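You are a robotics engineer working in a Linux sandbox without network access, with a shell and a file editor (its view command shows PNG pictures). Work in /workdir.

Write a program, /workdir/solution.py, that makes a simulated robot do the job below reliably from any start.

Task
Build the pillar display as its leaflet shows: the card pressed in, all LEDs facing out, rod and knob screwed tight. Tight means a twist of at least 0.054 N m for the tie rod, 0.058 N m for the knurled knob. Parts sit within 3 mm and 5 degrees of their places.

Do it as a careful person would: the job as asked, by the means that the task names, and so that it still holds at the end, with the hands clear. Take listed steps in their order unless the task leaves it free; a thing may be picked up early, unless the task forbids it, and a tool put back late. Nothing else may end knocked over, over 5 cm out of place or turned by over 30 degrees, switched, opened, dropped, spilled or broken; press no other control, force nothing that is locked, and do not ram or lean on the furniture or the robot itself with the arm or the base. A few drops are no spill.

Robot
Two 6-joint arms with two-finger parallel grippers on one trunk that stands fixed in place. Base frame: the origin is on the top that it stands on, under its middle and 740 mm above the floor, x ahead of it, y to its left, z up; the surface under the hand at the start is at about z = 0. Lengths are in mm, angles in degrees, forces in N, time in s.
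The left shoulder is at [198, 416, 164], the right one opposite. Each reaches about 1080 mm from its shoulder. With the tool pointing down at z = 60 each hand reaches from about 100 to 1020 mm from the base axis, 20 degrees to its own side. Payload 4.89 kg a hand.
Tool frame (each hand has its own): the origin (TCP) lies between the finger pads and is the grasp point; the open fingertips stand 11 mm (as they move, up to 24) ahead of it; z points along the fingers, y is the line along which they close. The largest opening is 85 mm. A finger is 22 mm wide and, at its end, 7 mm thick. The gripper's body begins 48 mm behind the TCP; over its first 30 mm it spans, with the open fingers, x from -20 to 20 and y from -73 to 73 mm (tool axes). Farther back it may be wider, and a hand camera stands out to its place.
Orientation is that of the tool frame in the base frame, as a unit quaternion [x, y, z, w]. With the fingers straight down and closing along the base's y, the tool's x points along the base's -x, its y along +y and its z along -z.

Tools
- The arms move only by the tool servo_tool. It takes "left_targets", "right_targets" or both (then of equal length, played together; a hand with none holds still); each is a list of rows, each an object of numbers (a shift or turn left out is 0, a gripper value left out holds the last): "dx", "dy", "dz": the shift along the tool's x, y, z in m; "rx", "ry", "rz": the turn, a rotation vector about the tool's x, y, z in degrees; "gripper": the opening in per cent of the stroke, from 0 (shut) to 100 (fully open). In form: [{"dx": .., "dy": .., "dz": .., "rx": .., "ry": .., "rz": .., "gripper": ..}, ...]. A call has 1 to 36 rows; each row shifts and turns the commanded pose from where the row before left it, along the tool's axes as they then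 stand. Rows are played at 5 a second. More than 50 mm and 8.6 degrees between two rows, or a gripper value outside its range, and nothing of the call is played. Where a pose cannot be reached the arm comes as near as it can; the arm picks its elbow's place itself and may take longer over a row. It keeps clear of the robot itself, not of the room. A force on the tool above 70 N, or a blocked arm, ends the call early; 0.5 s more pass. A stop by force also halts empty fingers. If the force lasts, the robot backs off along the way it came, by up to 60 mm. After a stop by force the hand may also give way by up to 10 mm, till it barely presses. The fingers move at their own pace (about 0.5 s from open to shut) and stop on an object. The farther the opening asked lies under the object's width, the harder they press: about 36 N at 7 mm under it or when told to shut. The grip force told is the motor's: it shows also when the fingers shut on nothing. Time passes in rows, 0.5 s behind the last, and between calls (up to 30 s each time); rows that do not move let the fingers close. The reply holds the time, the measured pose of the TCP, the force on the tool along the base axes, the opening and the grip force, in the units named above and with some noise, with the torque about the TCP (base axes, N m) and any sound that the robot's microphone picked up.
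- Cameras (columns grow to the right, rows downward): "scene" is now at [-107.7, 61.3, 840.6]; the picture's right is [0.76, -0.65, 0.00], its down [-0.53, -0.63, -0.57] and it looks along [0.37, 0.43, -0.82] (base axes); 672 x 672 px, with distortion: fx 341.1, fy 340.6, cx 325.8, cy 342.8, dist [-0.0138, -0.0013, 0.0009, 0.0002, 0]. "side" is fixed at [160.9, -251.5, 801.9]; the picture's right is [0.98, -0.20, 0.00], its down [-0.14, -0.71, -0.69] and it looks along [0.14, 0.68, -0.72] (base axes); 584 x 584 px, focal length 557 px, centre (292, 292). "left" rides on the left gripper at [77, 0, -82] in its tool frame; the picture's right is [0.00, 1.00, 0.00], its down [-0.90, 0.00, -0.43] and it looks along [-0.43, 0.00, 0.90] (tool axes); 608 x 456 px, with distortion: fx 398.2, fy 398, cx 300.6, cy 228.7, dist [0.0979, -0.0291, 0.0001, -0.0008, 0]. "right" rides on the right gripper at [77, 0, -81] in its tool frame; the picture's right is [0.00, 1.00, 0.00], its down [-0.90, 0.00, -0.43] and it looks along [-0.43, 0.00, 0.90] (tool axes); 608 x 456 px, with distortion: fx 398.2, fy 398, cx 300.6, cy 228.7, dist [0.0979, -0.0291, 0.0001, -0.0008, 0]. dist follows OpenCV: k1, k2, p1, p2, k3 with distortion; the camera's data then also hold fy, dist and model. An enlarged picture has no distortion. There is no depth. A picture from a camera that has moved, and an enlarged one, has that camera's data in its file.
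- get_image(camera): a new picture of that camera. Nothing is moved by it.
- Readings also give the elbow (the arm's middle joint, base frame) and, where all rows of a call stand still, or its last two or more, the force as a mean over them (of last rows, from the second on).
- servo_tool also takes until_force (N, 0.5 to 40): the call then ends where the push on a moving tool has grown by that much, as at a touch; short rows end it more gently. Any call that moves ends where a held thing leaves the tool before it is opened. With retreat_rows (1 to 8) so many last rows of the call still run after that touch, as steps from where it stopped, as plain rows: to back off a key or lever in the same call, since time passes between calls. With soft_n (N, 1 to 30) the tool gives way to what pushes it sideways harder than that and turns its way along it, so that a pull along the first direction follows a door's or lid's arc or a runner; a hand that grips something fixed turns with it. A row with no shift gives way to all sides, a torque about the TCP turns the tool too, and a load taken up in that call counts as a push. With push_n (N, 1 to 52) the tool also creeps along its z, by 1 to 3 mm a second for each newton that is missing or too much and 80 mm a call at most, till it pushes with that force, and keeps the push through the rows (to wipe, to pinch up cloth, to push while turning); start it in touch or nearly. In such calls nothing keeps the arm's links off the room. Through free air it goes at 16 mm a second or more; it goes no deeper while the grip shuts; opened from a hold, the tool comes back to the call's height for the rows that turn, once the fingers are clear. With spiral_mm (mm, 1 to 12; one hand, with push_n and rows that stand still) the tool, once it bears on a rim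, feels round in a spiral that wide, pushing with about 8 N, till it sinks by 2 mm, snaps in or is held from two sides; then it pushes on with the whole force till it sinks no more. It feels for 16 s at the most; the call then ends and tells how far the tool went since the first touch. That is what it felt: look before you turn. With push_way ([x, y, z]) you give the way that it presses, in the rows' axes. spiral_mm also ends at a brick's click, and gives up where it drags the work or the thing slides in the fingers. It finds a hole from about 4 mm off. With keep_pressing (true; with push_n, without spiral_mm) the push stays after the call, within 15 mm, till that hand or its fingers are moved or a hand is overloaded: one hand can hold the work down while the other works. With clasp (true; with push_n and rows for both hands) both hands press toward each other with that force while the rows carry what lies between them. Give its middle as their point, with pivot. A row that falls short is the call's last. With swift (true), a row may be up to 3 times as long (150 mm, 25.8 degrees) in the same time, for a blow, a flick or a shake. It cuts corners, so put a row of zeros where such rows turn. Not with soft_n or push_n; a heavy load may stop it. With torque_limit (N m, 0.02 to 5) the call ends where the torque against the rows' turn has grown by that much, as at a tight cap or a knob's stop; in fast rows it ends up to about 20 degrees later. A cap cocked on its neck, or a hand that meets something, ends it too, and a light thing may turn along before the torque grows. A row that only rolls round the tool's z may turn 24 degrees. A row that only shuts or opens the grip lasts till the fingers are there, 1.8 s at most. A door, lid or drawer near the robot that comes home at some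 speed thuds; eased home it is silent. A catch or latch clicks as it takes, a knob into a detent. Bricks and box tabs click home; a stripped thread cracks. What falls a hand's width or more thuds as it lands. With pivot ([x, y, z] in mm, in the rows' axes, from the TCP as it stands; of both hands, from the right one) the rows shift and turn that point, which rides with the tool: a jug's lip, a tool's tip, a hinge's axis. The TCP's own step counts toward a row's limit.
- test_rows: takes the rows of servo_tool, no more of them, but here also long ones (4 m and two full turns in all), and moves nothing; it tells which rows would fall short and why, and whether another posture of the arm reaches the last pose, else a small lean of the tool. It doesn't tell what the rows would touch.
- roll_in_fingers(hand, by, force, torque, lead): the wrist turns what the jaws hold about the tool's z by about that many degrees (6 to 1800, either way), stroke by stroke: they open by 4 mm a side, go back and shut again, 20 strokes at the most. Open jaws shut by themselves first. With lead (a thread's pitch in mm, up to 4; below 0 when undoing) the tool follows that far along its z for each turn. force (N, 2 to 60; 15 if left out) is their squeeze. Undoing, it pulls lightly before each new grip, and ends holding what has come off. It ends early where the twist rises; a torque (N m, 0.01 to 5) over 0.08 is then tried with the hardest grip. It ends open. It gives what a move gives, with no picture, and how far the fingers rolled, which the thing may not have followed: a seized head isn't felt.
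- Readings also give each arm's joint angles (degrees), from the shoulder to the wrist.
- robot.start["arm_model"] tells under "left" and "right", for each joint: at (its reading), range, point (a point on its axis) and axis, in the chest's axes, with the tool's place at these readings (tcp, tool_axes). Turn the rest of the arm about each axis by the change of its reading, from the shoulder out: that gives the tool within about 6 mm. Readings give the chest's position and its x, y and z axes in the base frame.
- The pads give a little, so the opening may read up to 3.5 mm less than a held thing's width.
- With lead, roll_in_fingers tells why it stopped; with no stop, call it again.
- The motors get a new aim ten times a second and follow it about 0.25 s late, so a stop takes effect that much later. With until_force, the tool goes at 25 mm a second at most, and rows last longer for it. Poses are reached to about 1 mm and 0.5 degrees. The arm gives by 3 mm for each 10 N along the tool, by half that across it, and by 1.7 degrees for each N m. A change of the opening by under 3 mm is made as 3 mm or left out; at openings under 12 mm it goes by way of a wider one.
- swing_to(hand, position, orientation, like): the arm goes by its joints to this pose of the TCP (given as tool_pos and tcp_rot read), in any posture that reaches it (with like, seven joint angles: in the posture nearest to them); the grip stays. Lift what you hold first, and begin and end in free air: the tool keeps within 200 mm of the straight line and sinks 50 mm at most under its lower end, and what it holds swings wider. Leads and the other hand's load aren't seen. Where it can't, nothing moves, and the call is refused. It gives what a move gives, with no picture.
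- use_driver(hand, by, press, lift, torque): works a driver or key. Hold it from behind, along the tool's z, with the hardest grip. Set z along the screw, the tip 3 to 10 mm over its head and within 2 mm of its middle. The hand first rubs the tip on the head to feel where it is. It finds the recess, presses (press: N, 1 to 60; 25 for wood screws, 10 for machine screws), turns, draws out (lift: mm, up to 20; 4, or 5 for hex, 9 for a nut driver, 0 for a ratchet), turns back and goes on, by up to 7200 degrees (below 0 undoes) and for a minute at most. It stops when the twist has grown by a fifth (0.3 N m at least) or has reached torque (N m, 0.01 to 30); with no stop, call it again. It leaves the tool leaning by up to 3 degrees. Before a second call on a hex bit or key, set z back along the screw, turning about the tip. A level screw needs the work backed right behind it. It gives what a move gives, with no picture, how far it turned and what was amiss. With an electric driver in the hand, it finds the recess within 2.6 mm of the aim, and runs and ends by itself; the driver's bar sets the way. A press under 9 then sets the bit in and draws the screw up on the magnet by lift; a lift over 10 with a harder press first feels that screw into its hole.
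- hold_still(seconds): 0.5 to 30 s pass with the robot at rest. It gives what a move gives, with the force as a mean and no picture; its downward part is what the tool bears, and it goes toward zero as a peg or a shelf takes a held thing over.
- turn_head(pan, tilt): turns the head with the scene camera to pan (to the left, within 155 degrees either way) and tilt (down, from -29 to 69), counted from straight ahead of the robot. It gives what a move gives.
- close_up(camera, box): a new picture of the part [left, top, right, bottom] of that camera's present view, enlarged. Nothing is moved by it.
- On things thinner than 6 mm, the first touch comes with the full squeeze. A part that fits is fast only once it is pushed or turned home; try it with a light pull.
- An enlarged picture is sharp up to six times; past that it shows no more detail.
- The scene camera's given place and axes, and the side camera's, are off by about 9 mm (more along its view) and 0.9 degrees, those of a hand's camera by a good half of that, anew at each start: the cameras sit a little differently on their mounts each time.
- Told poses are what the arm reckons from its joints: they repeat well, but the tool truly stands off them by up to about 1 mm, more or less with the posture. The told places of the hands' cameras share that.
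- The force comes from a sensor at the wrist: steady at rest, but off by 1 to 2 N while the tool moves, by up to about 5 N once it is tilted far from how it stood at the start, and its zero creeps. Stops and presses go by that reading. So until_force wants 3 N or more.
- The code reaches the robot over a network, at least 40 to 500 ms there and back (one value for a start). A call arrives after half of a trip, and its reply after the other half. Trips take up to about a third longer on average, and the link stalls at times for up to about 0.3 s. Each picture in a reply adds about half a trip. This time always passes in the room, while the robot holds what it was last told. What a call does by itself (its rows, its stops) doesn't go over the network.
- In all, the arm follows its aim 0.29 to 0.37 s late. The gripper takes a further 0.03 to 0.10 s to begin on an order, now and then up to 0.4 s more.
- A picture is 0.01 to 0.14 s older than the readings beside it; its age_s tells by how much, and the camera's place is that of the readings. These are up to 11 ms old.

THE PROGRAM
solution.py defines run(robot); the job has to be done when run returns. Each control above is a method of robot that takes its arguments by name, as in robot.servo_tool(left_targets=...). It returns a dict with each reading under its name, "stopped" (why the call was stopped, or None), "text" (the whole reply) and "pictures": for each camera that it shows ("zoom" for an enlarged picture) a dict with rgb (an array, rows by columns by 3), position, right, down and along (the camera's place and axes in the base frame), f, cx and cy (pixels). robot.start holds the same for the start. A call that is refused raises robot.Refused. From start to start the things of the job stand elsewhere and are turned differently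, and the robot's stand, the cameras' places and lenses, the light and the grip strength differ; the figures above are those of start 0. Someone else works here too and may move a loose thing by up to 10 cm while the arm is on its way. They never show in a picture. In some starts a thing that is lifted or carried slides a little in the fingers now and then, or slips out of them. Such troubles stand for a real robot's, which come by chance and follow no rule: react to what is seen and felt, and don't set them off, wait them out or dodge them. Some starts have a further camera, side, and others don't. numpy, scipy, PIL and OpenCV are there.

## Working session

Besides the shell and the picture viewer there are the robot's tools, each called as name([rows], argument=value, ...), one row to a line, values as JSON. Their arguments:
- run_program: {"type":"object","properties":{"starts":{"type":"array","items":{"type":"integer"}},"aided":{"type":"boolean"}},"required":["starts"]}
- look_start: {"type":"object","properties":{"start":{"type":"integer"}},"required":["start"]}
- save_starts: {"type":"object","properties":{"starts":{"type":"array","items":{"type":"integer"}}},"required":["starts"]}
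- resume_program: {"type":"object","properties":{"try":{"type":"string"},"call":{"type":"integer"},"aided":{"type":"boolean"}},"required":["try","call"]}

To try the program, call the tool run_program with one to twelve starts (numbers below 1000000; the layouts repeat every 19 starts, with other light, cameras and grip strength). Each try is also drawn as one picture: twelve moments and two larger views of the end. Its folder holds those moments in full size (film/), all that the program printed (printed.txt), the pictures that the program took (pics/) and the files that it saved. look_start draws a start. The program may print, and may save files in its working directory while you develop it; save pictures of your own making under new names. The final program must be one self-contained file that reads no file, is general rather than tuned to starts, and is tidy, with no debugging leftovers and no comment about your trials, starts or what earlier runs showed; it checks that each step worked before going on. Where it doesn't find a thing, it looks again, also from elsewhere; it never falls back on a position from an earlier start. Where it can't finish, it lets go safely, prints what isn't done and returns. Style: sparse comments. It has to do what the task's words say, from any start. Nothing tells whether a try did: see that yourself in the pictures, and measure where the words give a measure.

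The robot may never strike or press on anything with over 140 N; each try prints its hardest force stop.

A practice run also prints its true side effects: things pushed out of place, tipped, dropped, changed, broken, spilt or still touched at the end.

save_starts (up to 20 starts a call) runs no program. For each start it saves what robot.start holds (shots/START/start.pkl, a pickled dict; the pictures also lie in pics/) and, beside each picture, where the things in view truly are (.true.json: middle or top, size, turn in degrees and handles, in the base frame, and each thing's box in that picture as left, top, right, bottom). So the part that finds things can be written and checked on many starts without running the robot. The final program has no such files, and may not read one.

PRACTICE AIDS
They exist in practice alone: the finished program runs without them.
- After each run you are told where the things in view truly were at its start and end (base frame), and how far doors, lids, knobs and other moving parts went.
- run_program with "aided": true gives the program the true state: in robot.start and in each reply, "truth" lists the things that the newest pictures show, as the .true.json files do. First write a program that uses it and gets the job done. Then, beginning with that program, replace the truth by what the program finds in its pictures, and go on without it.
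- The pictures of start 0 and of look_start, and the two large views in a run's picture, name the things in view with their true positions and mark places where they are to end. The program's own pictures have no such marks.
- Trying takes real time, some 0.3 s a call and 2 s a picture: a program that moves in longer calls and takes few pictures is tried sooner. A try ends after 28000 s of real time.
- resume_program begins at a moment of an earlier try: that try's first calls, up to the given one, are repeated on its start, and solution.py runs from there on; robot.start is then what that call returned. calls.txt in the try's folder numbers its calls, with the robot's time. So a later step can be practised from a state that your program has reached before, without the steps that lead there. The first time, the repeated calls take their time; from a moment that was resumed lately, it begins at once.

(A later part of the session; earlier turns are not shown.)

```bash
cd /workdir; cat dev/build.py; cat dev/inject.py; sed -n 1,140p src/g_sight.py
```

```text
import sys,glob
s=''.join(open(p).read() for p in sorted(glob.glob('/workdir/src/*.py')))
if sys.argv[1:]==['final']: s=''.join(l for l in s.splitlines(True) if not l.rstrip().endswith('# DBG'))
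else:
    s+='\n\n'+open('/workdir/dev/notes.py').read()
    for t in sys.argv[1:]: s+='\n\n'+open(t).read()
open('/workdir/solution.py','w').write(s)
compile(s,'solution.py','exec'); print(len(s.splitlines()),'lines')
import copy,traceback
PLAN=dict(drop=0.1,slide=0.15,kinds=dict(card=2,rod=2,cap=3,knob=4),mover=0.15)
def run(robot):
    job=Job(robot); start_notes(job); rig=job.rig
    rng=np.random.default_rng(int(abs(robot.start['right_tool_pos'][1])*10+robot.start['pictures']['scene']['rgb'].sum()%1000))
    S=dict(mode=None,done=set(),stage='')
    take,move,aim,insert=job.take,rig.move,job.aim,job.insert
    def drop(arm):
        S['mode']=None; note('INJECT drop',arm.held.kind,np.round(arm.T[:3,3]))
        rig.servo(arm,[{'gripper':min((arm.opening+4)/0.852,100)},{},{},{},{},{}]); rig.servo(arm,[{'gripper':0}])
        raise Dropped('injected')
    def take2(o):
        part,arm,kind=o.part,o.arm,o.part.kind; S['stage']='take'; S['mode']=None
        fresh=id(part) not in S['done']; u=rng.random(); w0=(PLAN['kinds'] or {}).get(kind,1)
        if fresh and u<PLAN['slide'] and kind not in('cap','knob'):
            G=o.grasp; s=rng.uniform(0.15,1)*{'card':15,'rod':42,'post':27,'module':24}[kind]
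            aside=apply(G.G,(0,0,PAD))[0]; w=rng.uniform(-1,1)*s/12
            fake=copy.copy(G); fake.G=shift(z=s)@G.G@shift(z=PAD)@turn(y=w)@shift(z=-PAD)
            if kind=='module':
                P=apply(shift(z=s)@G.G,(0,0,PAD)); w=-math.copysign(rng.uniform(0.1,0.4)*s,aside); fake.G=shift(*P)@turn(y=-w)@shift(*-P)@shift(z=s)@G.G
            if kind=='rod' and s>26: fake.width=6
            o.grasp=fake
            try: r=take(o)
            finally: o.grasp=G
            S['done'].add(id(part)); part.local=part.local@fake.G@inv(G.G); note('INJECT slide',kind,f'{s:.0f} {w:.1f}'); return r
        r=take(o); S['done'].add(id(part))
        if fresh and rng.random()<PLAN['drop']*w0: S['mode']=rng.choice(['travel'])
        if S['mode']=='lift' : move(arm,shift(*rng.uniform(-4,4,2),rng.uniform(-15,5))@arm.aim); drop(arm)
        return r
    def move2(arm,poses,*a,**k):
        P=np.array(poses).reshape(-1,4,4)
        if S['mode']=='travel' and arm.held and len(P)>4 and norm(P[-1,:2,3]-arm.T[:2,3])>60:
            move(arm,P[:rng.integers(len(P)//4+1,len(P)*3//4+1)],*a,**k); drop(arm)
        return move(arm,poses,*a,**k)
    def insert2(o):
        if S['mode']: drop(o.arm)
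        return insert(o)
    look=job.sight.look
    def look2(arms,thing,*a,**k):
        if thing not in job.sight.unchecked and (thing.kind,) not in S['done'] and rng.random()<PLAN['mover']:
            S['done'].add((thing.kind,)); d=rng.uniform(25,100)*turn(z=rng.uniform(0,360))[:2,0]; w=rng.uniform(-25,25)
            thing.local=shift(*d)@thing.local@turn(z=w); note('INJECT mover',thing.kind,d.round(),round(w))
        return look(arms,thing,*a,**k)
    job.sight.look=look2
    step=job.step
    def step2():
        if rig.reply['time_s']>3800: raise Hopeless('out of time')
        step()
    job.step=step2
    job.take,rig.move,job.insert=take2,move2,insert2
    try: job.build(); print('built')
    except Trouble as t: print('Stopped',t,job.todo); note('STOP',t)
    except Exception: print(traceback.format_exc()[-900:]); note('CRASH')
    job.withdraw()
    import resource; print('MB',resource.getrusage(resource.RUSAGE_SELF).ru_maxrss//1024,'cpu',round(time.process_time()))


# ---------------------------------------------------------------- looking

class Moved(Trouble):
    """A thing was found in a new place, so the plan has to be made anew."""


class Missing(Trouble):
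    """A part is not where it was thought to be."""


class Hopeless(Trouble):
    """Trying again would not help."""


def aimed(point, yaw, tilt, side, distance):
    """The tool pose at which the hand's camera has the point in its picture, clear of the fingers."""
    seen = MOUNT[:3, 3] + distance * turn(y=-19)[:3, 2]
    return flat(*point[:2], yaw, point[2]) @ DOWN @ turn(x=side) @ turn(y=tilt) @ shift(*-seen)


def extent(things):
    return np.concatenate([t.corners() for t in things])


class Sight:
    """Finds the things and keeps their places up to date."""

    def __init__(self, rig, planner):
        self.rig, self.world, self.planner = rig, rig.world, planner
        self.kit = {kind: Thing(kind, np.eye(4)) for kind in TOPS}
        self.stock = stock(self.kit['holder'], self.kit['rack'])
        self.views, self.ends, self.unchecked, self.refuted = [], None, set(), []
        self.sought = {thing: (0.0, None) for thing in self.kit.values()}

    def family(self, thing):
        return [thing] + [t for t in self.stock + list(self.kit.values()) if t.parent is thing]

    def standing(self):
        return [t for t in self.kit.values() if t in self.world.things and t.parent is None and not t.astray]

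    def firm(self, thing):
        """A thing and those parts on it that have no play to speak of."""
        return [t for t in self.family(thing) if t is thing or (thing.kind == 'base' and t.kind != 'module')]

    def others(self, *things):
        return [t for t in self.world.things if t not in things and not isinstance(t.parent, Arm)]

    def match(self, view, things, frame, but=()):
        return Match(view, things, frame, self.others(*things, *but))

    def hunt(self, views, part, place):
        return Hunt(views, part, place, self.others(part), self.world.fixed[:1])

    def trust(self, thing, T):
        """Less than 1 for a place at which the thing was looked for in vain."""
        return 0.85 ** sum(t is thing and gap(T, at)[0] < 15 for t, at in self.refuted)

    def vacant(self, thing, T):
        others = [t for t in self.standing() if t is not thing and t not in self.sought]
        return all(box_distances(T[:3, 3], t.T, t.shape.boxes) > 5 for t in others)

    def spot(self, view, thing, centre=None):
        """The likeliest place of a thing in a view, as (score, pose); a score of 1 is a plain find."""
        far, left, right = self.ends
        centre, reach = (view.T[:2, 3], 520) if centre is None else (centre, 260)
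        region = ((max(centre[0] - reach, 0), min(centre[0] + reach, far)), (centre[1] - reach, centre[1] + reach))
        found = [(score * self.trust(thing, T), T) for score, T in detect(view, thing, self.family(thing)[1:], region)
                 if self.vacant(thing, T)]
        return max(found, key=lambda f: f[0], default=(0.0, None))

    def admit(self, thing, T):
        thing.attach(None, T)
        self.unchecked.add(thing)
        self.world.things += [t for t in self.family(thing) if t not in self.world.things]

    def accept(self, thing):
        """Ends the search for a thing; what was thought to stand in the same place is sought afresh."""
        self.admit(thing, self.sought.pop(thing)[1])
        for other, (score, T) in self.sought.items():
            if score and not self.vacant(other, T):
                self.sought[other] = (0.0, None)

    def scan(self, view, centre=None):
        """Keeps the likeliest place so far of each thing that is sought; the arms keep clear of a fair guess."""
        self.views.append(view)
        for thing, (best, _) in self.sought.items():
            score, T = self.spot(view, thing, centre) if best < 1.1 else (0, None)
            note('spot', thing.kind, len(self.views), f'{score:.2f}', T[:2, 3].round(), round(yaw_of(T))) if score > 0.5 else 0  # DBG
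            if score > best:
                self.sought[thing] = score, T
                if score > 0.35 and (thing in self.unchecked or thing not in self.world.things):
                    self.admit(thing, T)

    def survey(self):
        """Looks round from high up; the shoulders stay as they are until it is known what stands near them."""
        for side in (1, -1):
            centres = [(330, side * y) for y in (-150, 200, 560)]
            whole, *parts = self.rig.head_pictures(45 * side, centres)
            self.views.append(whole)
            self.ends = table_ends(self.views)
            for view, centre in zip(parts, centres):
                self.scan(view, centre)
        for pitch, lean in ((-20, 0), (-10, 27), (-10, -27), (22, -30), (22, 0), (22, 30)):
            for arm in self.world.arms:
                heading = arm.config(arm.T)[0]
                poses = arm.pose(np.array([(heading, reach, 720, math.radians(pitch), math.radians(lean), 0)
                                           for reach in range(300, 541, 40)]))
                for T in sorted(poses, key=lambda T: abs(T[0, 3] - 380)):
                    with suppress(Trouble):
                        self.rig.travel(arm, T, effort=0)
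                        self.scan(self.rig.picture(arm))
                        break
            self.ends = table_ends(self.views)
            self.world.fixed = walls(self.ends)
        note('survey', len(self.views), np.round(self.ends), *[f'{t.kind} {s:.2f}' for t, (s, T) in self.sought.items()])  # DBG
        self.world.fixed.append((np.eye(4), box(500, 3000, 0, 270, 950)[None]))
        while self.sought:
            self.locate(max(self.sought, key=lambda thing: self.sought[thing][0]), enough=0.85)
        self.fence()

    def fence(self):
        things = self.standing()
        y = self.kit['base'].T[1, 3]
        leaflet = find_leaflet(self.views, things, ((200, self.ends[0]), (y - 550, y + 550)))
        note('leaflet', None if leaflet is None else np.round([*apply(leaflet, (97, 0, 0))[:2], yaw_of(leaflet) - 90]))  # DBG
        self.world.fence(shift(extent(things)[:, 0].max() + 20, y) if leaflet is None else leaflet, self.ends)

    def around(self, point, distances, near=None):
        """Poses that look at a point, each with a cost; those turned like near are liked best."""
        poses = []
        for yaw, tilt, side, distance in itertools.product(range(0, 360, 30), (-8, 8, 24), (0, 20, -20), distances):
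            T = aimed(point, yaw, tilt, side, distance)
            cost = abs(tilt - 8) / 12 + abs(side) / 8 + (distance - distances[0]) / 50
            poses.append((cost + (0 if near is None else gap(near, T)[1] / 25), T))
        return poses

    def vantage(self, arms, things, poses):
        """Takes one of the arms to one of the poses from which the things show well; returns that arm."""
```

```bash
cd /workdir; cat > dev/resume.py <<'E'
_run=run
def run(robot):
    robot.start.setdefault('pictures',{})
    robot.start['pictures']['scene']=robot.get_image(camera='scene')['pictures']['scene']
    _run(robot)
E
python3 dev/build.py dev/resume.py; sed -n 140,400p src/g_sight.py
```

```text
2829 lines
        """Takes one of the arms to one of the poses from which the things show well; returns that arm."""
        choices = []
        for arm in arms:
            costs = self.planner.rate(arm, [[T] for _, T in poses], arm.opening, load=self.rig.load(arm))
            costs += [cost + 4 * (not arm.calibrated) for cost, _ in poses]
            for k in np.argsort(costs)[:10]:
                if costs[k] < np.inf:
                    count = len(self.match(self.rig.view(arm, poses[k][1]), things, np.eye(4)).points) if things else 1
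                    choices.append((costs[k] - 7 * math.log(count + 1), arm, poses[k][1]))
        choices.sort(key=lambda choice: choice[0])
        for effort, some in ((1, choices), (2, choices[:3])):
            for _, arm, T in some:
                with suppress(NoWay):
                    self.rig.travel(arm, T, effort)
                    return arm
        raise NoWay('no place to look from')

    def locate(self, thing, arms=None, enough=1.05):
        """Searches the table for a thing, beginning where it was last seen and ending close by the shoulders."""
        arms, known = arms or self.world.arms, thing in self.world.things
        self.sought.setdefault(thing, (0.0, None))
        sure = [t for t in self.standing() if t not in self.sought] or arms
        middle = np.mean([t.T[:2, 3] for t in ([thing] if known and thing not in self.unchecked else sure)], 0)
        spots = [(thing.T[:2, 3] + (d, d), arms, thing.T[:2, 3]) for d in (0, 70, -70) if known]
        for xs, ys, teams in (((200, 480), range(-600, 901, 250), [arms]),
                              ((130, 340), range(-725, 901, 250), [[arm] for arm in arms])):
            spots += [(p, team, None) for p in sorted(itertools.product(xs, ys), key=lambda p: norm(p - middle))
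                      for team in teams]
        for k, (spot, team, centre) in enumerate(spots):
            if self.sought[thing][0] > max(0.75, enough - 0.05 * k):
                return self.accept(thing)
            with suppress(NoWay):
                self.scan(self.rig.picture(self.vantage(team, [], self.around([*spot, 0], (470, 540)))), centre)
                note('locate', thing.kind, np.round(spot), f'{self.sought[thing][0]:.2f}', view=self.views[-1])  # DBG
        del self.sought[thing]
        raise (Missing if thing.kind in SEATS else Trouble)(f'the {thing.kind} was not found')

    def fit(self, view, thing, reach=12.0, loose=0.0):
        turning = thing.kind != 'knob'
        match = self.match(view, self.firm(thing), level(thing.T)).search((reach, reach, 0, 0, 0, 4 * turning))
        return match.refine((6, 6, 0.7 * turning + 6 * loose, loose, loose, 4 * turning))

    def look(self, arms, thing, near=None, poses=()):
        """Measures where a thing stands on the table."""
        family, before = self.firm(thing), thing.T
        middle = extent(family).mean(0)
        distance = 170 + 0.8 * np.ptp(extent(family), axis=0).max()
        arm = self.vantage(arms, family, list(poses) + [
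            (cost + 6, T) for cost, T in self.around(middle, (distance, distance + 70), near)])
        if not arm.calibrated:
            self.calibrate(arm)
            return self.look([arm], thing, near, poses)
        match = self.fit(self.rig.picture(arm, extent(family), 26), thing)
        if match.support() < 0.75:
            match = max(match, self.fit(match.view, thing, 24.0), key=Match.support)
        note('look', thing.kind, f'{match.weaker_support():.2f}', match=match)  # DBG
        good = match.support() > 0.45 and match.weaker_support() > 0.33
        if good and thing in self.unchecked:
            support, thing.local = orient(match.view, thing, self.family(thing)[1:], level(match.T), 2.0)
            match = self.fit(match.view, thing, 3.0)
            good = support > 0.33 or match.support() > 0.75
        if not good:
            self.refuted.append((thing, before))
            self.locate(thing, arms)
            raise Moved(f'the {thing.kind} has to be looked at again')
        thing.local = match.T
        self.unchecked.discard(thing)
        if gap(before, thing.T)[0] > 15 or gap(before, thing.T)[1] > 15:
            raise Moved(f'the {thing.kind} stands otherwise than it was thought to')

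    def calibrate(self, arm):
        """Finds how the hand's camera sits on its mount, from views of one thing from several sides."""
        if arm.calibrated:
            return
        self.rig.spread(arm, 85)
        plans = []
        for thing in (t for t in self.standing() if t.kind != 'knob'):
            middle = apply(thing.T, (0, 0, 30))
            heading = math.degrees(arm.config(shift(*middle) @ DOWN)[0])
            wishes = [[aimed(middle, heading + roll + more, tilt + lean, side, distance + back)
                       for back in (0, 50, 110) for more in (0, 25, -25) for lean in (0, -18, 14) for side in (0, 18, -18)]
                      for roll, tilt, distance in ((-110, 5, 250), (-55, 20, 420), (0, 0, 240), (55, 20, 420), (110, 5, 250))]
            costs = [self.planner.rate(arm, np.array(w)[:, None], 85) + np.arange(len(w)) / 12 for w in wishes]
            poses = [w[c.argmin()] for w, c in zip(wishes, costs) if c.min() < np.inf]
            plans.append((sum(min(c.min(), 25) for c in costs) + 12 * (thing.kind != 'base'), thing, poses))
        _, thing, poses = min(plans, key=lambda p: p[0])
        views = []
        for T in poses:
            with suppress(NoWay):
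                self.rig.travel(arm, T)
                views.append(self.rig.picture(arm, thing.corners(), 45))
        arm.calibrated = self.find_eye(arm, thing, views)
        if not arm.calibrated:
            self.refuted.append((thing, thing.T))
            self.locate(thing)
            raise Trouble(f'the {arm.name} camera could not be set up')

    def find_eye(self, arm, thing, views):
        """Fits the camera's place on its mount and the thing's place on the table to the views together."""
        def residuals(v):
            arm.eye = twist(v[:6])
            errors = [m.errors(m.pixels(np.r_[v[6:9], 0, 0, v[9]]))[m.fits] / m.scale / math.sqrt(m.fits.sum())
                      for m in matches]
            return np.concatenate([e / 0.1 for e in errors] + [v / (5, 5, 8, 0.6, 0.6, 0.6, 30, 30, 0.3, 10)])
        tries, before = [], thing.T
        for depth in (0, 8, -8, 16, -16):
            arm.eye = shift(z=depth)
            tries.append([self.fit(view, thing, 22, 1.0) for view in views])
        matches = max(tries, key=lambda found: sum(m.support() ** 2 for m in found))
        for least, reach in ((2, 8), (3, 4), (3, 0)):
            [note('cal', thing.kind, match=m) for m in matches if reach == 0]  # DBG
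            matches = [m for m in matches if m.support() > 0.55]
            if len(matches) < least:
                break
            v = least_squares(residuals, np.zeros(10)).x
            error = 0.1 * norm(residuals(v)[:-10]) / math.sqrt(len(matches))
            thing.local = level(thing.T) @ flat(*v[[6, 7, 9]])
            note('eye', arm.name, len(matches), v, f'{error:.2f}')  # DBG
            if reach == 0 and error < 0.7:
                return True
            matches = [self.fit(view, thing, reach, 0.3) for view in views]
        arm.eye, thing.local = np.eye(4), before
        return False

    def pinpoint(self, arm, part):
        """Measures a part by itself, from close above."""
        leaning, turning, found = part.kind == 'rod', not part.shape.rounds, []
        view, before = self.rig.picture(arm, part.corners(), 90 if leaning else 25), part.T
        if part.views:
            hunt = self.hunt(part.views + [view], part, before[:2, 3])
            score, T = hunt.settle(before, False)
            near = self.match(hunt.views[-1], [Thing(part.kind, T)], T, [part]).refine((1, 1, 1, 0, 0, 0))
            note('pin2', part.kind, f'{score:.2f}', untwist(inv(before) @ T), truth(part), match=near)  # DBG
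            if near.support() < 0.25 or gap(before, T)[0] > 8:
                raise Missing(f'the {part.kind} is not where it was seen')
            return part.attach(part.parent, near.change @ T)
        for angle in (0, 180) if part.kind == 'module' else (0,):
            part.attach(part.parent, before @ turn(z=angle))
            for reach in ((0, 0, 0, 10, 10, 0), (0, 0, 0, 2, 2, 0)) if leaning else ((3, 3, 0, 0, 0, 0),):
                match = self.match(view, [part], part.T @ shift(z=24 if part.parent else 0)).search(reach)
                match.refine((0.6, 0.6, 0.5, 3, 3, 0) if leaning else (2, 2, 0.4, 0.5, 0.3, 2 * turning))
                part.attach(part.parent, match.change @ part.T)
            facing = 2 * greenness(view, [part]) if part.kind == 'module' else 0
            found.append((match.support() + facing, match.support(), part.T))
            note('pin', part.kind, f'{facing:.2f}', untwist(inv(before) @ part.T), truth(part), match=match)  # DBG
        _, support, T = max(found, key=lambda f: f[0])
        part.attach(part.parent, T)
        if (support < (0.55 if leaning else 0.4) or part.kind in ('card', 'rod') and tint(view, part) == 0
                or part.kind == 'knob' and hole_shows([view], T @ end_for_end(part)) > 0.1):
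            part.attach(part.parent, before)
            raise Missing(f'the {part.kind} is not where it was seen')
        if gap(before, T)[1] > 4.5:
            raise Moved(f'the {part.kind} stands otherwise than it was thought to')

    def in_hand(self, arm):
        """Measures how the held part has slid and swung in the fingers; if it has, against two backgrounds."""
        part, views = arm.held, []
        while True:
            views.append(self.rig.picture(arm, np.concatenate([part.corners(), part.corners() - SAG * UP]), 20))
            views[-1].screens.pop()
            T = swung(views[-1], part, arm) if part.kind == 'cap' else hanging(views, part, arm)
            higher = raised(arm.aim, 45)
            note('hand', part.kind, len(views), untwist(inv(part.T) @ T), truth(part, T), match=Match(views[-1], [part], part.T), extra=dict(opening=arm.opening, gripped=arm.gripped))  # DBG
            cramped = self.world.room(arm, higher, arm.opening, load=self.rig.load(arm))[0] < 0
            if len(views) == 2 or max(gap(T, part.T)) < 1.5 or cramped:
                break
            self.rig.move(arm, higher, 15)
        arm.gripped, arm.slid = arm.opening, max(arm.slid + (part.T - T)[2, 3], 0)
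        part.attach(arm, T)

    def seated(self, arm, part):
        """Whether a part that was just let go shows in its place."""
        match = self.match(self.rig.picture(arm, part.corners(), 25), [part], part.T @ shift(z=part.shape.height))
        match.search((2, 2, 0, 0, 0, 0)).refine((1.5, 1.5, 1, 0.5, 0.5, 1.0 * (not part.shape.rounds)))
        note('seated', part.kind, truth(part), match=match)  # DBG
        return match.support() > 0.4 and abs(match.x[2]) < 2.5

    def has_moved(self, arm, thing):
        """Whether what the hand's camera sees of a thing plainly differs from where it should be."""
        match = self.match(self.rig.picture(arm), self.firm(thing), level(thing.T))
        match.search((4, 4, 0, 0, 0, 0)).refine((2, 2, 1, 0.3, 0.3, 1))
        note('there', thing.kind, match=match)  # DBG
        return len(match.points) > 60 and match.support() < 0.25

    def surround(self, point, distance, offsets, points=None):
        """Pictures of a point, with the camera as near as may be to these offsets from above it."""
        views, arm = [], None
        for offset in offsets:
            poses = [(cost + norm((T @ MOUNT)[:2, 3] - point[:2] - offset) / (distance / 25), T)
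                     for cost, T in self.around(point, (distance, distance + 60), arm and arm.T)]
            with suppress(NoWay):
                arm = self.vantage([a for a in self.world.arms if a.calibrated], [], poses)
                views.append(self.rig.picture(arm, points))
        return views

    def follow(self, views):
        """Takes in shifts of the things on the table, such as a falling part causes."""
        for thing in self.standing():
            def best_fit():
                return max((self.fit(view, thing) for view in views), key=lambda m: m.fits.sum() * m.support())
            before, match = thing.local, best_fit()
            if match.support() < 0.45 and len(match.points) > 40:
                score, T = max((self.spot(view, thing, before[:2, 3]) for view in views), key=lambda f: f[0])
                if score > 0.7:
                    self.admit(thing, T)
                    match = best_fit()
            thing.local = match.T if match.support() > 0.55 and max(gap(match.T, before)) > 2 else before
            note('follow', thing.kind, f'{match.support():.2f}', untwist(inv(before) @ thing.T)) if thing.local is not before else 0  # DBG

    def sightings(self, part, place, likely, sides):
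        """Looks for a part round a place, first from afar and then from near; yields (score, pose, views)."""
        views = self.surround(np.r_[place, 20], 400, 170 * np.r_[sides, [(0, 0)]])
        if len(views) < 2:
            return
        self.follow(views)
        found = self.hunt(views, part, place).candidates(likely)
        note('far', part.kind, np.round(place), *[f'{s:.2f}' for s, _ in found[:3]], view=views[-1], more=views)  # DBG
        while found and found[0][0] > 0.2:
            middle = apply(found[0][1], part.shape.bounds.mean(0))
            same = [norm(apply(T, part.shape.bounds.mean(0)) - middle) < 30 for _, T in found]
            seeds = [T for (_, T), near in zip(found, same) if near][:6]
            found = [f for f, near in zip(found, same) if not near and f[0] > 0.3]
            ghost = Thing(part.kind, seeds[0])
            self.world.things.append(ghost)
            try:
                frame = np.r_[lattice(*np.add.outer(middle, (-45, 45))), ghost.corners()]
                close = self.surround(middle, 260, 95 * sides, frame)
            finally:
                self.world.things.remove(ghost)
            close = close if len(close) > 2 else close + views
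            score, T = self.hunt(close, part, middle[:2]).candidates(seeds)[0]
            note('near', part.kind, f'{score:.2f}', truth(part, T), view=close[0], more=close, pose=T)  # DBG
            yield score * self.trust(part, T), T, close

    def search(self, part, places, likely):
        """Looks for a fallen part round each of the places in turn; gives its pose and the views that show it."""
        best = (0.0, None, [])
        for k, place in enumerate(places + places[:1]):
            sides = np.array([turn(z=a + 60 * k)[:2, 0] for a in (0, 120, 240)])
            for sighting in self.sightings(part, place, likely, sides):
                best = max(best, sighting, key=lambda s: s[0])
                if best[0] > 0.3:
                    break
            if best[0] > max(0.26 - 0.03 * k, 0.17):
                return best[1:]
        raise Hopeless(f'the fallen {part.kind} was not found')

    def free_spots(self, part, length=0.0):
        """Bare places on the mat with room for a part, the nearest to the base first."""
        middle, radius = self.kit['base'].T[:2, 3], max(norm(part.shape.bounds[1, :2]) + 30, length + 15)
        plan, mat, _ = bare_mat(self.views, [(c - 400, c + 400) for c in middle], 10)
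        bare = cv2.erode((mat > 0.6).astype(np.uint8), np.ones((2 * round(radius / 10) + 1,) * 2), borderValue=0)
        points = plan.points[::2, ::2][bare[::2, ::2] > 0]
        balls = np.c_[points + radius * UP, np.full(len(points), radius)][:, None]
        points = points[self.world.ball_room(balls, [part]) > 0, :2]
        spots = []
        for point in sorted(points, key=lambda p: norm(p - middle) + 2 * self.planner.inset(shift(*p))):
            spots += [point] if all(norm(point - spot) > 50 for spot in spots) else []
        return spots[:16]
```

resume_program(try="045_start78", call=150, aided=true)

```text
start 78: the program ran to its end; ended at 2982 s after 865 calls; force stops 0; side effects: none; picture: runs/049_start78/film.png
truly, at the start (base frame, mm): pillar base middle [356.0, -71.0, 21.0], turned 153.0 degrees; corner post middle [326.0, 226.0, 75.0], turned -102.0 degrees; corner post middle [315.0, 172.0, 75.0], turned -102.0 degrees; corner post middle [389.0, 212.0, 75.0], turned -102.0 degrees; corner post middle [378.0, 158.0, 75.0], turned -102.0 degrees; narrow led module middle [310.0, -230.0, 64.0], turned -99.0 degrees; narrow led module middle [363.0, -239.0, 64.0], turned -99.0 degrees; narrow led module middle [416.0, -248.0, 64.0], turned -99.0 degrees; narrow led module middle [470.0, -256.0, 64.0], turned -99.0 degrees; pillar cap middle [489.0, -412.0, 13.0], turned 26.0 degrees; player card middle [367.0, 105.0, 34.0], turned -102.0 degrees; tie rod middle [301.0, 120.0, 83.0], turned -102.0 degrees; knurled knob middle [169.0, -167.0, 9.0], turned -170.0 degrees; pillar leaflet middle [627.0, -54.0, 133.0], turned -90.0 degrees; carrying handle middle [471.0, -620.0, 26.0], turned -90.0 degrees; lock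 holder middle [435.0, -620.0, 7.0], turned -90.0 degrees
truly, at the end (base frame, mm): pillar base middle [356.0, -71.0, 21.0], turned 153.0 degrees; corner post middle [305.0, -88.0, 85.0], turned -115.0 degrees; corner post middle [339.0, -21.0, 85.0], turned -117.0 degrees; corner post middle [372.0, -121.0, 85.0], turned -117.0 degrees; corner post middle [406.0, -54.0, 85.0], turned -117.0 degrees; narrow led module middle [322.0, -54.0, 94.0], turned -117.0 degrees; narrow led module middle [373.0, -37.0, 94.0], turned 154.0 degrees; narrow led module middle [389.0, -87.0, 94.0], turned 63.0 degrees; narrow led module middle [339.0, -104.0, 94.0], turned -27.0 degrees; pillar cap middle [356.0, -70.0, 161.0], turned 63.0 degrees; player card middle [348.0, -86.0, 65.0], turned -27.0 degrees; tie rod middle [356.0, -71.0, 105.0], turned -84.0 degrees; knurled knob middle [356.0, -71.0, 183.0], turned 122.0 degrees; module holder middle [390.0, -243.0, 14.0], turned -99.0 degrees; pillar leaflet middle [633.0, -52.0, 133.0], turned -88.0 degrees; post holder middle [347.0, 165.0, 14.0], turned -102.0 degrees
Trying again: the card is not where it was seen.
Trying again: the card could not be taken where it lay.
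Trying again: the card could not be taken where it lay.
Trying again: the card could not be taken where it lay.
Trying again: the card could not be taken where it lay.
Trying again: the card could not be taken where it lay.
Trying again: the card could not be taken where it lay.
Trying again: the card could not be taken where it lay.
Trying again: the card could not be taken where it lay.
Trying again: the card could not be taken where it lay.
Trying again: the card could not be taken where it lay.
Trying again: the card could not be taken where it lay.
Trying again: the rod left the fingers.
Trying again: the rod stands otherwise than it was thought to.
Trying again: the post has slid in the fingers.
Trying again: the post left the fingers.
The pillar display is built.
```

```bash
cd /workdir; grep -v " spot \| cal \| orient " runs/049_start78/log.txt | grep "nudge\|found\|trouble\|choose\|near \|dropped" | cut -c1-220 | head -90; grep -c "leant" runs/049_start78/trace.txt
```

```text
526 choose card right 2.9 base [ 0. 17. 36.] 7 22
545 trouble the card is not where it was seen
591 near card 0.58 TRUE [ 0.1 -0.5  0. ] tilt 90 #12
591 found card None True 0 [ 503.54 -171.55    3.5   -90.      0.56   -0.56] TRUE [ 0.1 -0.5  0. ] tilt 90
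615 nudge card [-23.49   8.55   0.  ] [ 5.83  4.06 -8.91 -0.09  0.06  0.1 ] [ 0.   0.  -1.5] [-2.8  1.5  1. ] True
617 trouble the card could not be taken where it lay
661 near card 0.56 TRUE [ 0.   0.5 -0. ] tilt 90 #14
661 found card None True 0 [ 503.7  -171.49    3.5     0.7   126.96  126.96] TRUE [ 0.   0.5 -0. ] tilt 90
688 nudge card [-23.49   8.55   0.  ] [ 6.66  3.47 -9.08 -0.04 -0.19  0.19] [ 0.   0.  -1.5] [-2.5  1.6  1.2] True
689 trouble the card could not be taken where it lay
735 near card 0.59 TRUE [ 0.1 -0.5  0.1] tilt 90 #16
735 found card None True 0 [ 503.52 -171.58    3.5   -90.      0.54   -0.54] TRUE [ 0.1 -0.5  0.1] tilt 90
760 nudge card [-23.49   8.55   0.  ] [ 5.65  2.67 -7.81 -0.17  0.23 -0.  ] [ 0.   0.  -1.5] [-3.1  0.9  1.8] True
762 trouble the card could not be taken where it lay
808 near card 0.58 TRUE [ 0.2 -0.5 -0.1] tilt 90 #18
808 found card None True 0 [ 503.46 -171.4     3.5   -90.      0.55   -0.55] TRUE [ 0.2 -0.5 -0.1] tilt 90
835 nudge card [-23.49   8.55   0.  ] [ 3.63  2.15 -5.71 -0.07  0.22  0.03] [ 0.   0.  -1.5] [-3.1  1.1  2.2] True
837 trouble the card could not be taken where it lay
883 near card 0.61 TRUE [-0.3  0.5  0. ] tilt 90 #20
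883 found card None True 0 [ 503.35 -171.53    3.5     0.82  126.91  126.91] TRUE [-0.3  0.5  0. ] tilt 90
909 nudge card [-23.49   8.55   0.  ] [ 2.95  1.65 -4.71  0.01  0.13 -0.22] [ 0.   0.  -1.5] [-2.7  1.9  1.7] True
911 trouble the card could not be taken where it lay
957 near card 0.59 TRUE [ 0.2 -0.5 -0. ] tilt 90 #22
957 found card None True 0 [ 503.43 -171.49    3.5   -90.      0.61   -0.61] TRUE [ 0.2 -0.5 -0. ] tilt 90
983 nudge card [-23.49   8.55   0.  ] [ 1.88  1.12 -4.31 -0.02 -0.09  0.21] [ 0.   0.  -1.5] [-2.  1.  2.] True
985 trouble the card could not be taken where it lay
1030 near card 0.59 TRUE [-0.2  0.5  0.1] tilt 90 #24
1078 near card 0.56 TRUE [ 0.4 -0.5  0.1] tilt 90 #26
1126 near card 0.57 TRUE [-0.1  0.5  0.1] tilt 90 #28
1126 found card None True 0 [ 503.41 -171.58    3.5     0.74  126.95  126.95] TRUE [-0.2  0.5  0.1] tilt 90
1153 nudge card [-23.49   8.55   0.  ] [ 1.09  0.68 -3.1  -0.02  0.11 -0.11] [-20.4   7.8  -0.4] [-2.22  0.47  1.84] True
1155 trouble the card could not be taken where it lay
1191 near card 0.59 TRUE [ 0.1 -0.5  0. ] tilt 90 #30
1238 near card 0.60 TRUE [ 0.3 -0.5  0.1] tilt 90 #32
1285 near card 0.60 TRUE [-0.1  0.5  0. ] tilt 90 #34
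1285 found card None True 0 [ 503.53 -171.51    3.5     0.89  126.88  126.88] TRUE [-0.1  0.5  0. ] tilt 90
1306 nudge card [-23.49  -8.55   0.  ] [ 2.33 -1.62 -5.47  0.1  -0.11 -0.12] [ 0.   0.  -1.5] [-2.   0.4  2.3] True
1308 trouble the card could not be taken where it lay
1351 near card 0.55 TRUE [ 0.2 -0.5 -0. ] tilt 90 #36
1398 near card 0.58 TRUE [-0.3  0.5  0.1] tilt 90 #38
1444 near card 0.59 TRUE [ 0.2 -0.5  0. ] tilt 90 #40
1491 near card 0.60 TRUE [-0.4  0.5  0. ] tilt 90 #42
1491 found card None True 0 [ 503.11 -171.52    3.5     1.05  126.8   126.8 ] TRUE [-0.4  0.5  0. ] tilt 90
1522 nudge card [-23.49  -8.55   0.  ] [ 0.98  0.05 -3.55 -0.26 -0.12  0.08] [-21.   -7.5   0.5] [-1.39  0.69  2.18] True
1524 trouble the card could not be taken where it lay
1561 near card 0.57 TRUE [-0.  -0.5  0.1] tilt 90 #44
1609 near card 0.59 TRUE [-0.1  0.5  0.2] tilt 90 #46
1658 near card 0.57 TRUE [-0.1 -0.5 -0. ] tilt 90 #48
1700 near card 0.61 TRUE [ 0.2 -0.5 -0. ] tilt 90 #50
1700 found card None True 0 [ 501.24 -171.49    3.5   -90.      0.85   -0.85] TRUE [ 0.2 -0.5 -0. ] tilt 90
1724 nudge card [-12.5   21.65   0.  ] [ 0.28 -0.01  0.19  0.18  0.07 -0.08] [-11.9  20.    1.1] [-1.95  1.83  5.47] True
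1726 trouble the card could not be taken where it lay
1763 near card 0.58 TRUE [-0.5 -0.5  0.2] tilt 90 #52
1809 near card 0.63 TRUE [0.4 0.5 0.2] tilt 90 #54
1856 near card 0.61 TRUE [-0.5 -0.5  0.1] tilt 90 #56
1856 found card None True 0 [ 495.8  -163.66    3.5     3.41  125.7   125.7 ] TRUE [0.4 0.5 0.2] tilt 90
1882 nudge card [-8.68 49.24  0.  ] [-0.   -0.02  0.48  0.16  0.01  0.18] [-7.6 45.4  0.2] [-1.34  0.11  2.45] True
1884 trouble the card could not be taken where it lay
1927 near card 0.56 TRUE [0.2 0.5 0. ] tilt 90 #58
1927 found card None True 0 [ 493.11 -120.08    3.5    10.29 -122.25 -122.25] TRUE [0.2 0.5 0. ] tilt 90
1927 choose card right 30.7 base [ 0. 17. 36.] 40 65
1974 choose rod right 0.0 base [ 0.  0. 26.] 12 0
1998 dropped rod [349.05 -49.85 102.48]
2000 trouble the rod left the fingers
2043 near rod 0.48 TRUE [-0.1  0.6 -0.4] tilt 90 #67
2043 found rod None True 0 [335.11  66.15   5.95  67.42  72.11  72.11] TRUE [ 0.6  0.  -0.4] tilt 90
2043 choose rod right 30.1 holder [ 55. -32.   4.] 12 55
2084 choose rod right 0.0 base [ 0.  0. 26.] 12 0
2095 trouble the rod stands otherwise than it was thought to
2095 choose rod right 0.0 base [ 0.  0. 26.] 12 0
2304 choose post right 0.1 base [ 38. -38.  14.] 15 0
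2338 choose post right 0.7 base [38. 38. 14.] 15 0
2377 choose post right 0.1 base [-38. -38.  14.] 15 0
2397 trouble the post has slid in the fingers
2413 choose post right 0.1 base [-38. -38.  14.] 15 0
2428 dropped post [377.45 158.3   60.2 ]
2431 trouble the post left the fingers
2470 near post 0.59 TRUE [-0.2 -0.  -0. ] tilt 0 #106
2470 found post holder False 0 [ 377.86  158.93    4.51   -0.02    0.16 -101.52] TRUE [-0.2 -0.  -0. ] tilt 0
2470 choose post right 0.1 base [-38. -38.  14.] 15 0
2516 choose post right 1.0 base [-38.  38.  14.] 15 0
2551 choose module right 5.7 base [38. -0. 34.] 13 22
2593 choose module right 6.0 base [  0. -38.  34.] 13 22
2637 choose module right 5.4 base [-38.   0.  34.] 13 22
2683 choose module right 6.3 base [ 0. 38. 34.] 13 22
2731 choose cap right 0.2 base [  0.   0. 148.] 34 0
2768 choose knob right 3.5 base [  0.   0. 174.] 28 0
0
```

```bash
cd /workdir; cat src/c_plan.py
```

```text
# ---------------------------------------------------------------- choosing grasps

SPARE, LOOSE = 18.0, 8.0  # the opening over a part's width when taking it and when letting go
FIRST_TURN = range(0, 151, 15)  # the steps of the turn that starts a thread


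class Grasp:
    """Where the tool is in a part's frame."""

    def __init__(self, yaw, tilt, height, width, aside=0.0, cost=0.0, y=0.0):
        self.G = shift(0, y, height) @ turn(z=yaw) @ shift(aside) @ DOWN @ turn(y=tilt) @ shift(z=-PAD)
        self.width, self.edgewise = width, width > 35
        self.cost = cost + (tilt / 15) ** 2 + abs(aside) / 10


def above(floor, tilt):
    """The grasp's height at which the lower corner of a tilted finger is at floor."""
    t = math.radians(abs(tilt))
    return floor + 12.5 * math.cos(t) + 11 * math.sin(t)


def grasps(kind, to_seat=True):
    halves, quarters, eighths = (0, 180), range(0, 360, 90), range(0, 360, 45)
    if kind == 'card':
        return [Grasp(a, t, h, 7, math.copysign(s, t), (h - 46) / 4 + s / 3) for a in halves
                for t in (0, 8, -8, 16, -16, 22, -22, 32, -32) for h in (46, 52) for s in (0, 9)]
    if kind == 'rod':
        return [Grasp(a, 0, 108, 12) for a in eighths]
    if kind == 'post':
        return [Grasp(a, t, 121, 15) for a in quarters for t in (0, 15, -15, 28, -28, 42)]
    if kind == 'module':
        return [Grasp(a, t, 106, 13, math.copysign(s, t), 3 * (t > 0), 0.5) for a in halves
                for t in (-16, -22, 22, -32, 32, -42, 42) for s in (4, 10)]
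    if kind == 'cap':
        return [Grasp(a, t, above(13.5, t), 34) for a in quarters for t in (0, 14, -14, 28, -28, 42, -42)]
    if kind == 'knob':
        return [Grasp(a, t, above(2, t), 28) for a in eighths for t in ((0,) if to_seat else (0, 20, -20, 38, -38))]
    return [Grasp(a, t, above(35.5, t), 9, y=17) for a in halves for t in (0, 15, -15, 30, -30, 42)]


def slanted_grasps(kind, across):
    """Grasps for a part that lies or leans, closing along its y or, if across, along its x.

    The fingers come slantwise over its top end and may have to stop short of what it lies on.
    """
    width, half, heights = {
        'card': ((7, 20, (48, 40)), (40, 3.5, (44, 36, 24))), 'rod': ((12, 6, (108, 90, 70, 45)),) * 2,
        'post': ((15, 7.5, (121, 100, 80, 60, 35)),) * 2, 'module': ((13, 33, (104, 85)), (66, 6.5, (100, 80, 60, 40))),
        'cap': ((34, 17, (30,)),) * 2, 'knob': ((28, 14, (19, 9, -2)),) * 2}[kind][across]
    found, tilts = [], (25, 35, 45, 55, 65, 78, 90, 115, 135, 155)
    for yaw, tilt, (rank, height) in itertools.product((0, 180), tilts, enumerate(heights)):
        cos, sin = np.abs(turn(z=tilt)[:2, 0])
        short = (fingertip(width) - PAD) * sin + 11 * cos - half + 0.6
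        over = SHAPES[kind].height - height if tilt < 90 else height
        if over * cos > 55 and over * sin < 45:
            continue
        for aside, s in itertools.product({max(short, 0, half - 14), max(0, half - 14), max(short, half - 3)}, (1, -1)):
            found.append(Grasp(yaw + 90 * across, s * tilt, height, width, s * aside, 3 * rank + aside / 2))
    return found


def table_seats(spots, rests):
    return [flat(*spot, a) @ rest for spot in spots for a in range(0, 360, 45) for rest in rests]


def stroke_of(part, parent):
    """How far a part is lowered into its place on a parent, or on the table."""
    return 0 if parent is None else STROKE[part.kind] if parent.kind == 'base' else 24


class Option:
    """An arm and a grasp that take a part to a seat on a parent, or to a place on the table."""

    def __init__(self, cost, part, arm, grasp, parent, seat):
        self.cost, self.part, self.arm, self.grasp, self.parent, self.seat = cost, part, arm, grasp, parent, seat
        self.stroke = stroke_of(part, parent)

    @property
    def target(self):
        return self.seat if self.parent is None else self.parent.T @ self.seat


def rises(top):
    return sorted({0, 15, 30, 45, 60, top})


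def crowding(room):
    return np.where(room < 0, np.inf, np.maximum(8 - room, 0) ** 2 / 12)


def cheapest(options):
    return min(filter(None, options), key=lambda o: o.cost, default=None)


class Planner:
    def __init__(self, world):
        self.world = world

    def rate(self, arm, strokes, opening, ignore=(), load=None):
        """The cost of each stroke (a list of poses); infinite where it cannot be made."""
        T = np.array(strokes)
        config, cost = arm.config(T), np.full(len(T), np.inf)
        low, high = self.world.swing(arm, ignore)
        live = (config[..., 0].min(1) >= low) & (config[..., 0].max(1) <= high)
        room = np.full(len(T), np.inf)
        for some in np.array_split(T, [1], axis=1):
            if live.any() and some.size:
                rooms = self.world.room(arm, some[live], opening, ignore, load).reshape(live.sum(), -1)
                room[live] = np.minimum(room[live], rooms.min(1))
                live &= room >= 0
        reach, roll = config[live, 0, 1], config[live, 0, 5]
        cost[live] = crowding(room[live]) + (roll / 2.2) ** 2 + np.maximum(np.abs(reach - 450) - 200, 0) / 60
        for S in self.world.shunned[arm]:
            cost += 8 * (norm((T - S)[..., :3, :] * (200, 200, 200, 1)).max(-1) < 25).any(1)
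        return cost

    def seating(self, part, arm, grasp, parent, seats, extra=0.0):
        """The best of the seats for a part in this grasp, or None."""
        frame, stroke = np.eye(4) if parent is None else parent.T, stroke_of(part, parent)
        G = inv(part.local) if part.parent is arm else grasp.G
        strokes = [[raised(frame @ S @ G, h) for h in rises(stroke + HOVER)] for S in seats]
        if part.shape.rounds and parent and parent.kind == 'base':
            strokes = [poses + [frame @ S @ turn(z=-a) @ G for a in FIRST_TURN] for poses, S in zip(strokes, seats)]
        costs = extra + self.rate(arm, strokes, grasp.width + LOOSE, [part])
        if costs.min() < np.inf:
            under, load = [part, parent] + (self.world.on(parent) if parent else []), part_balls(part.shape, inv(G))
            costs += crowding(self.world.room(arm, [s[2] for s in strokes], grasp.width, under, load))
        if costs.min() < np.inf:
            return Option(costs.min(), part, arm, grasp, parent, seats[costs.argmin()])

    def picks(self, part, *sets):
        """The ways to take a part by any of these sets of grasps, as (cost, arm, grasp), the cheapest first."""
        found, top = [], stroke_of(part, part.parent) + part.sunk + HOVER
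        sets = [[g for g in choices if abs((part.T @ g.G)[2, 1]) < 0.7] for choices in sets]
        for arm, choices in itertools.product(self.world.arms, filter(None, sets)):
            def rate(heights, opening):
                return self.rate(arm, [[part.drawn(g.G, h) for h in heights] for g in choices], opening, [part])
            opening = min(choices[0].width + SPARE, 85)
            costs = rate(rises(top), opening)
            choices, costs = [g for g, c in zip(choices, costs) if c < np.inf], costs[costs < np.inf]
            if choices and part.astray:
                costs += rate([1], choices[0].width)
            if choices and part.parent is None:
                costs += 8 * np.isinf(rate((85, 110, 140), opening))
            found += [(c + g.cost + 4 * (not arm.calibrated), arm, g) for c, g in zip(costs, choices) if c < np.inf]
        return sorted(found, key=lambda pick: pick[0])

    def all_picks(self, part):
        sets = [grasps(part.kind, False)] if part.upright else []
        return self.picks(part, *sets, *[slanted_grasps(part.kind, across) for across in (0, 1) if part.astray])

    def best(self, part, picks, parent, seats, extra=0.0):
        """The best way to take a part by one of the picks and bring it to one of the seats, or None."""
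        best = None
        for cost, arm, grasp in picks:
            if best and cost + 0.5 >= best.cost:
                break
            best = cheapest([best, self.seating(part, arm, grasp, parent, seats, cost + extra)])
        return best

    def inset(self, T):
        """How near a place is to a shoulder; what stands there is in the way, so it goes first and comes last."""
        return max(0.0, 330 - min(norm(T[:2, 3] - arm.foot[:2]) for arm in self.world.arms))

    def open_seats(self, part, base):
        """The base, its free seats for a part, and what each costs."""
        taken = [t.local[:3, 3] for t in self.world.on(base, part.kind)]
        seats = [S @ turn(z=a) for S in SEATS[part.kind] if all(norm(S[:3, 3] - p) > 10 for p in taken)
                 for a in TURNS[part.kind]]
        extra = np.array([self.inset(base.T @ S) / 5 for S in seats])
        return base, seats, extra - extra.min()

    def to_base(self, part, base):
        if part.upright:
            return self.best(part, self.picks(part, grasps(part.kind)), *self.open_seats(part, base))

    def next_move(self, kind, base):
        """The best way to bring a part of this kind to the base, or None."""
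        parts = [t for t in self.world.things if t.kind == kind and t.parent is not base]
        parts = [t for t in parts if t.astray] or parts
        for part in sorted(parts, key=lambda t: (t.parent is not None, -self.inset(t.T), t.T[0, 3])):
            option = self.to_base(part, base)
            if option:
                return option

    def relay(self, part, spots, onward, rests=(np.eye(4),)):
        """A way to set a part down at one of the spots, from where onward finds a way on."""
        kept = part.local
        picks = [pick for pick in self.all_picks(part) if any((rest @ pick[2].G)[2, 2] < -0.3 for rest in rests)]
        for spot in spots:
            seats = table_seats([spot], rests)
            while seats and (option := self.best(part, picks, None, seats)):
                part.local = option.seat
                good, part.local = onward(), kept
                if good:
                    return option
                seats = [S for S in seats if S is not option.seat]

    def rescue(self, part, base, spots):
        """A way to bring a stray part, turned round if need be, to the base, its holder or upright onto the table."""
        kept, kind, (parent, seat) = part.local, part.kind, part.home
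        ways = [kept] + [kept @ turn(z=180)] * (kind == 'card')
        ways += [kept @ end_for_end(part)] if kind in ('post', 'module') and kept[2, 2] < 0.5 else []
        for part.local in ways:
            picks = self.all_picks(part)
            option = picks and (
                kind in ('card', 'post') and self.best(part, picks, *self.open_seats(part, base))
                or parent and self.best(part, picks, parent, [seat @ turn(z=a) for a in TURNS[kind]])
                or kind not in ('card', 'rod') and self.relay(part, spots, lambda: self.to_base(part, base)))
            if option:
                return option
        part.local = kept

    def behind(self, part, bearing):
        """Places for the shut fingers from which to push a stray part on a bearing, as (arm, pose), the best first."""
        poses, costs, way = [], [], turn(z=bearing)[:3, 0]
        for f in (0.5, 0.3, 0.7, 0.1, 0.9)[:5 if part.shape.height > 100 else 3]:
            x, y, z = apply(part.T, (0, 0, f * part.shape.height))
            for yaw, tilt, side in itertools.product(range(0, 360, 45), (0, 20, -20, 38, -38), (0, 20, -20)):
                T = flat(x, y, bearing + yaw, max(z - 2, 1.5)) @ DOWN @ turn(x=side) @ turn(y=tilt)
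                if (way @ T[:3, :2] * T[2, :2]).max() < 0.08:  # the lowest corner leads, so as not to ride up
                    poses.append(T @ shift(11 * np.sign(tilt), -7 * np.sign(side), -fingertip(0)))
                    costs.append((abs(tilt) + abs(side)) / 10 + 30 * abs(f - 0.5) + 2 * (yaw % 90 > 0))
        poses, backs = np.array(poses), np.outer(np.arange(110), way)
        tips = carried(poses, hand_balls(0)[hand_balls(0)[:, 2] > 0])[:, None]
        gaps = box_distances(tips[..., :3] - backs[:, None], *part.solid) - tips[..., 3]
        poses[:, :3, 3] -= backs[(gaps.min(-1) > 2).argmax(1)]
        strokes = [[raised(T, h) for h in (0, 15, 40)] for T in poses]
        found = [(cost + 4 * (not arm.calibrated), arm, T) for arm in self.world.arms
                 for cost, T in zip(costs + self.rate(arm, strokes, 0), poses) if cost < np.inf]
        return [place[1:] for place in sorted(found, key=lambda place: place[0])[:20]]

    def pushes(self, part, visited):
        """Ways to push a stray part into the open, as (arm, tool pose, offset), the best first."""
        skin = apply(part.T, lattice(*np.linspace(*part.shape.bounds, 7).T))
        solids = self.world.solids([part]) + [(shift(*arm.foot), box(90, 90, 0, 200)[None]) for arm in self.world.arms]
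        solids.append((np.eye(4), np.array([box(10, 3000, 0, 200), box(110, 75, 0, 200)])))

        def room(offset):
            return min(box_distances(skin + offset, T, boxes).min() for T, boxes in solids)
        ways, places = [], {}
        for distance, bearing in itertools.product((25, 50, 85, 130), range(0, 360, 20)):
            offset = distance * turn(z=bearing)[:3, 0]
            if (min(room(f * offset) for f in (0.2, 0.4, 0.6, 0.8, 1)) > min(room(0), 4) - 1.5
                    and all(norm(part.T[:3, 3] + offset - T[:3, 3]) > 15 for T in visited)):
                ways.append((0.25 * distance - min(room(offset), 45), bearing, offset))
        for _, bearing, offset in sorted(ways, key=lambda way: way[0]):
            if bearing not in places:
                places[bearing] = self.behind(part, bearing)
            for arm, T in places[bearing]:
                stroke = [shift(*f * offset) @ T for f in (1, 0.25, 0.5, 0.75)] + [shift(*offset + 40 * UP) @ T]
                if self.rate(arm, [stroke], 0, [part])[0] < np.inf:
                    yield arm, T, offset
                    break

    def drag(self, thing, offset):
        """A way to slide the base by its card slot, or the rack by a module, or None."""
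        riders = self.world.on(thing)
        goal = shift(*offset) @ thing.T
        rim = np.array([e[0] + f * (e[1] - e[0]) for e in thing.shape.edges[:4] for f in np.arange(0, 1, 0.1)])
        rim = np.c_[rim[:, :2], np.full(len(rim), 9.0), np.full(len(rim), 1.0)]
        before, after = (self.world.ball_room(np.c_[apply(T, rim[:, :3]), rim[:, 3]][None], [thing] + riders)[0]
                         for T in (thing.T, goal))
        if after < min(before, 6) or (thing.kind == 'base' and riders):
            return None
        handles = [thing] if thing.kind == 'base' else sorted(riders, key=lambda t: self.inset(t.T))
        for handle in handles:
            choices, options = grasps(handle.kind), []
            for arm in self.world.arms:
                here = [handle.T @ g.G for g in choices]
                costs = self.rate(arm, [[T, raised(T, 36)] for T in here], choices[0].width + SPARE, [handle])
                kept, thing.local = thing.local, goal
                costs += self.rate(arm, [[shift(*offset, h) @ T for h in (0, 36)] for T in here],
                                   choices[0].width + LOOSE, [handle])
                thing.local = kept
                options += [Option(c + g.cost + 4 * (not arm.calibrated), handle, arm, g, None, shift(*offset) @ handle.T)
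                            for c, g in zip(costs, choices) if c < np.inf]
            if options:
                return cheapest(options)

    def rehearse(self, base, kinds):
        """How many parts of these kinds can be brought to the base in turn; a part on the table may be relayed."""
        things, arms = self.world.things, self.world.arms
        kept, count = ([(t.parent, t.local) for t in things], [arm.T for arm in arms]), 0
        self.world.margin += 3
        for kind in kinds:
            if kind in ('cap', 'knob'):
                ghost = Thing(kind, base.T @ SEATS[kind][0])
                option = self.to_base(ghost, base)
                ghost = [t for t in things if t.kind == kind]
            else:
                option = self.next_move(kind, base)
                ghost = [option.part] if option else []
            if option is None:
                break
            for part in ghost:
                part.attach(base, option.target)
            option.arm.T, count = option.target @ option.grasp.G, count + 1
        self.world.margin -= 3
        for thing, (parent, local) in zip(things, kept[0]):
            thing.parent, thing.local = parent, local
        for arm, T in zip(arms, kept[1]):
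            arm.T = T
        return count

    def make_room(self, base, rack, kinds):
        """The least offsets of the rack and the base with which the arms get at all seats and parts."""
        foot = min((arm.foot for arm in self.world.arms), key=lambda p: norm(base.T[:3, 3] - p))
        along = rack.T[:2, 1] * np.sign(rack.T[:2, 1] @ (rack.T[:3, 3] - foot)[:2])
        bearing = math.degrees(math.atan2(*(base.T[:3, 3] - foot)[1::-1]))
        outward = [d * turn(z=bearing + a)[:2, 0] for d in (15, 30, 44) for a in (0, 35, -35, 65, -65)]
        still = [np.zeros(2)]
        pairs = itertools.product(still + [d * along for d in range(15, 106, 15) if self.drag(rack, d * along)],
                                  still + outward)
        kept, best = (rack.local, base.local), (-1, None)
        for pair in sorted(pairs, key=lambda p: norm(p[0]) + 2.5 * norm(p[1])):
            rack.local, base.local = shift(*pair[0]) @ kept[0], kept[1]
            if pair[1].any() and not self.drag(base, pair[1]):
                continue
            base.local = shift(*pair[1]) @ kept[1]
            best = max(best, (self.rehearse(base, kinds), pair), key=lambda b: b[0])
            if best[0] == len(kinds):
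                break
        rack.local, base.local = kept
        return best[1]
```

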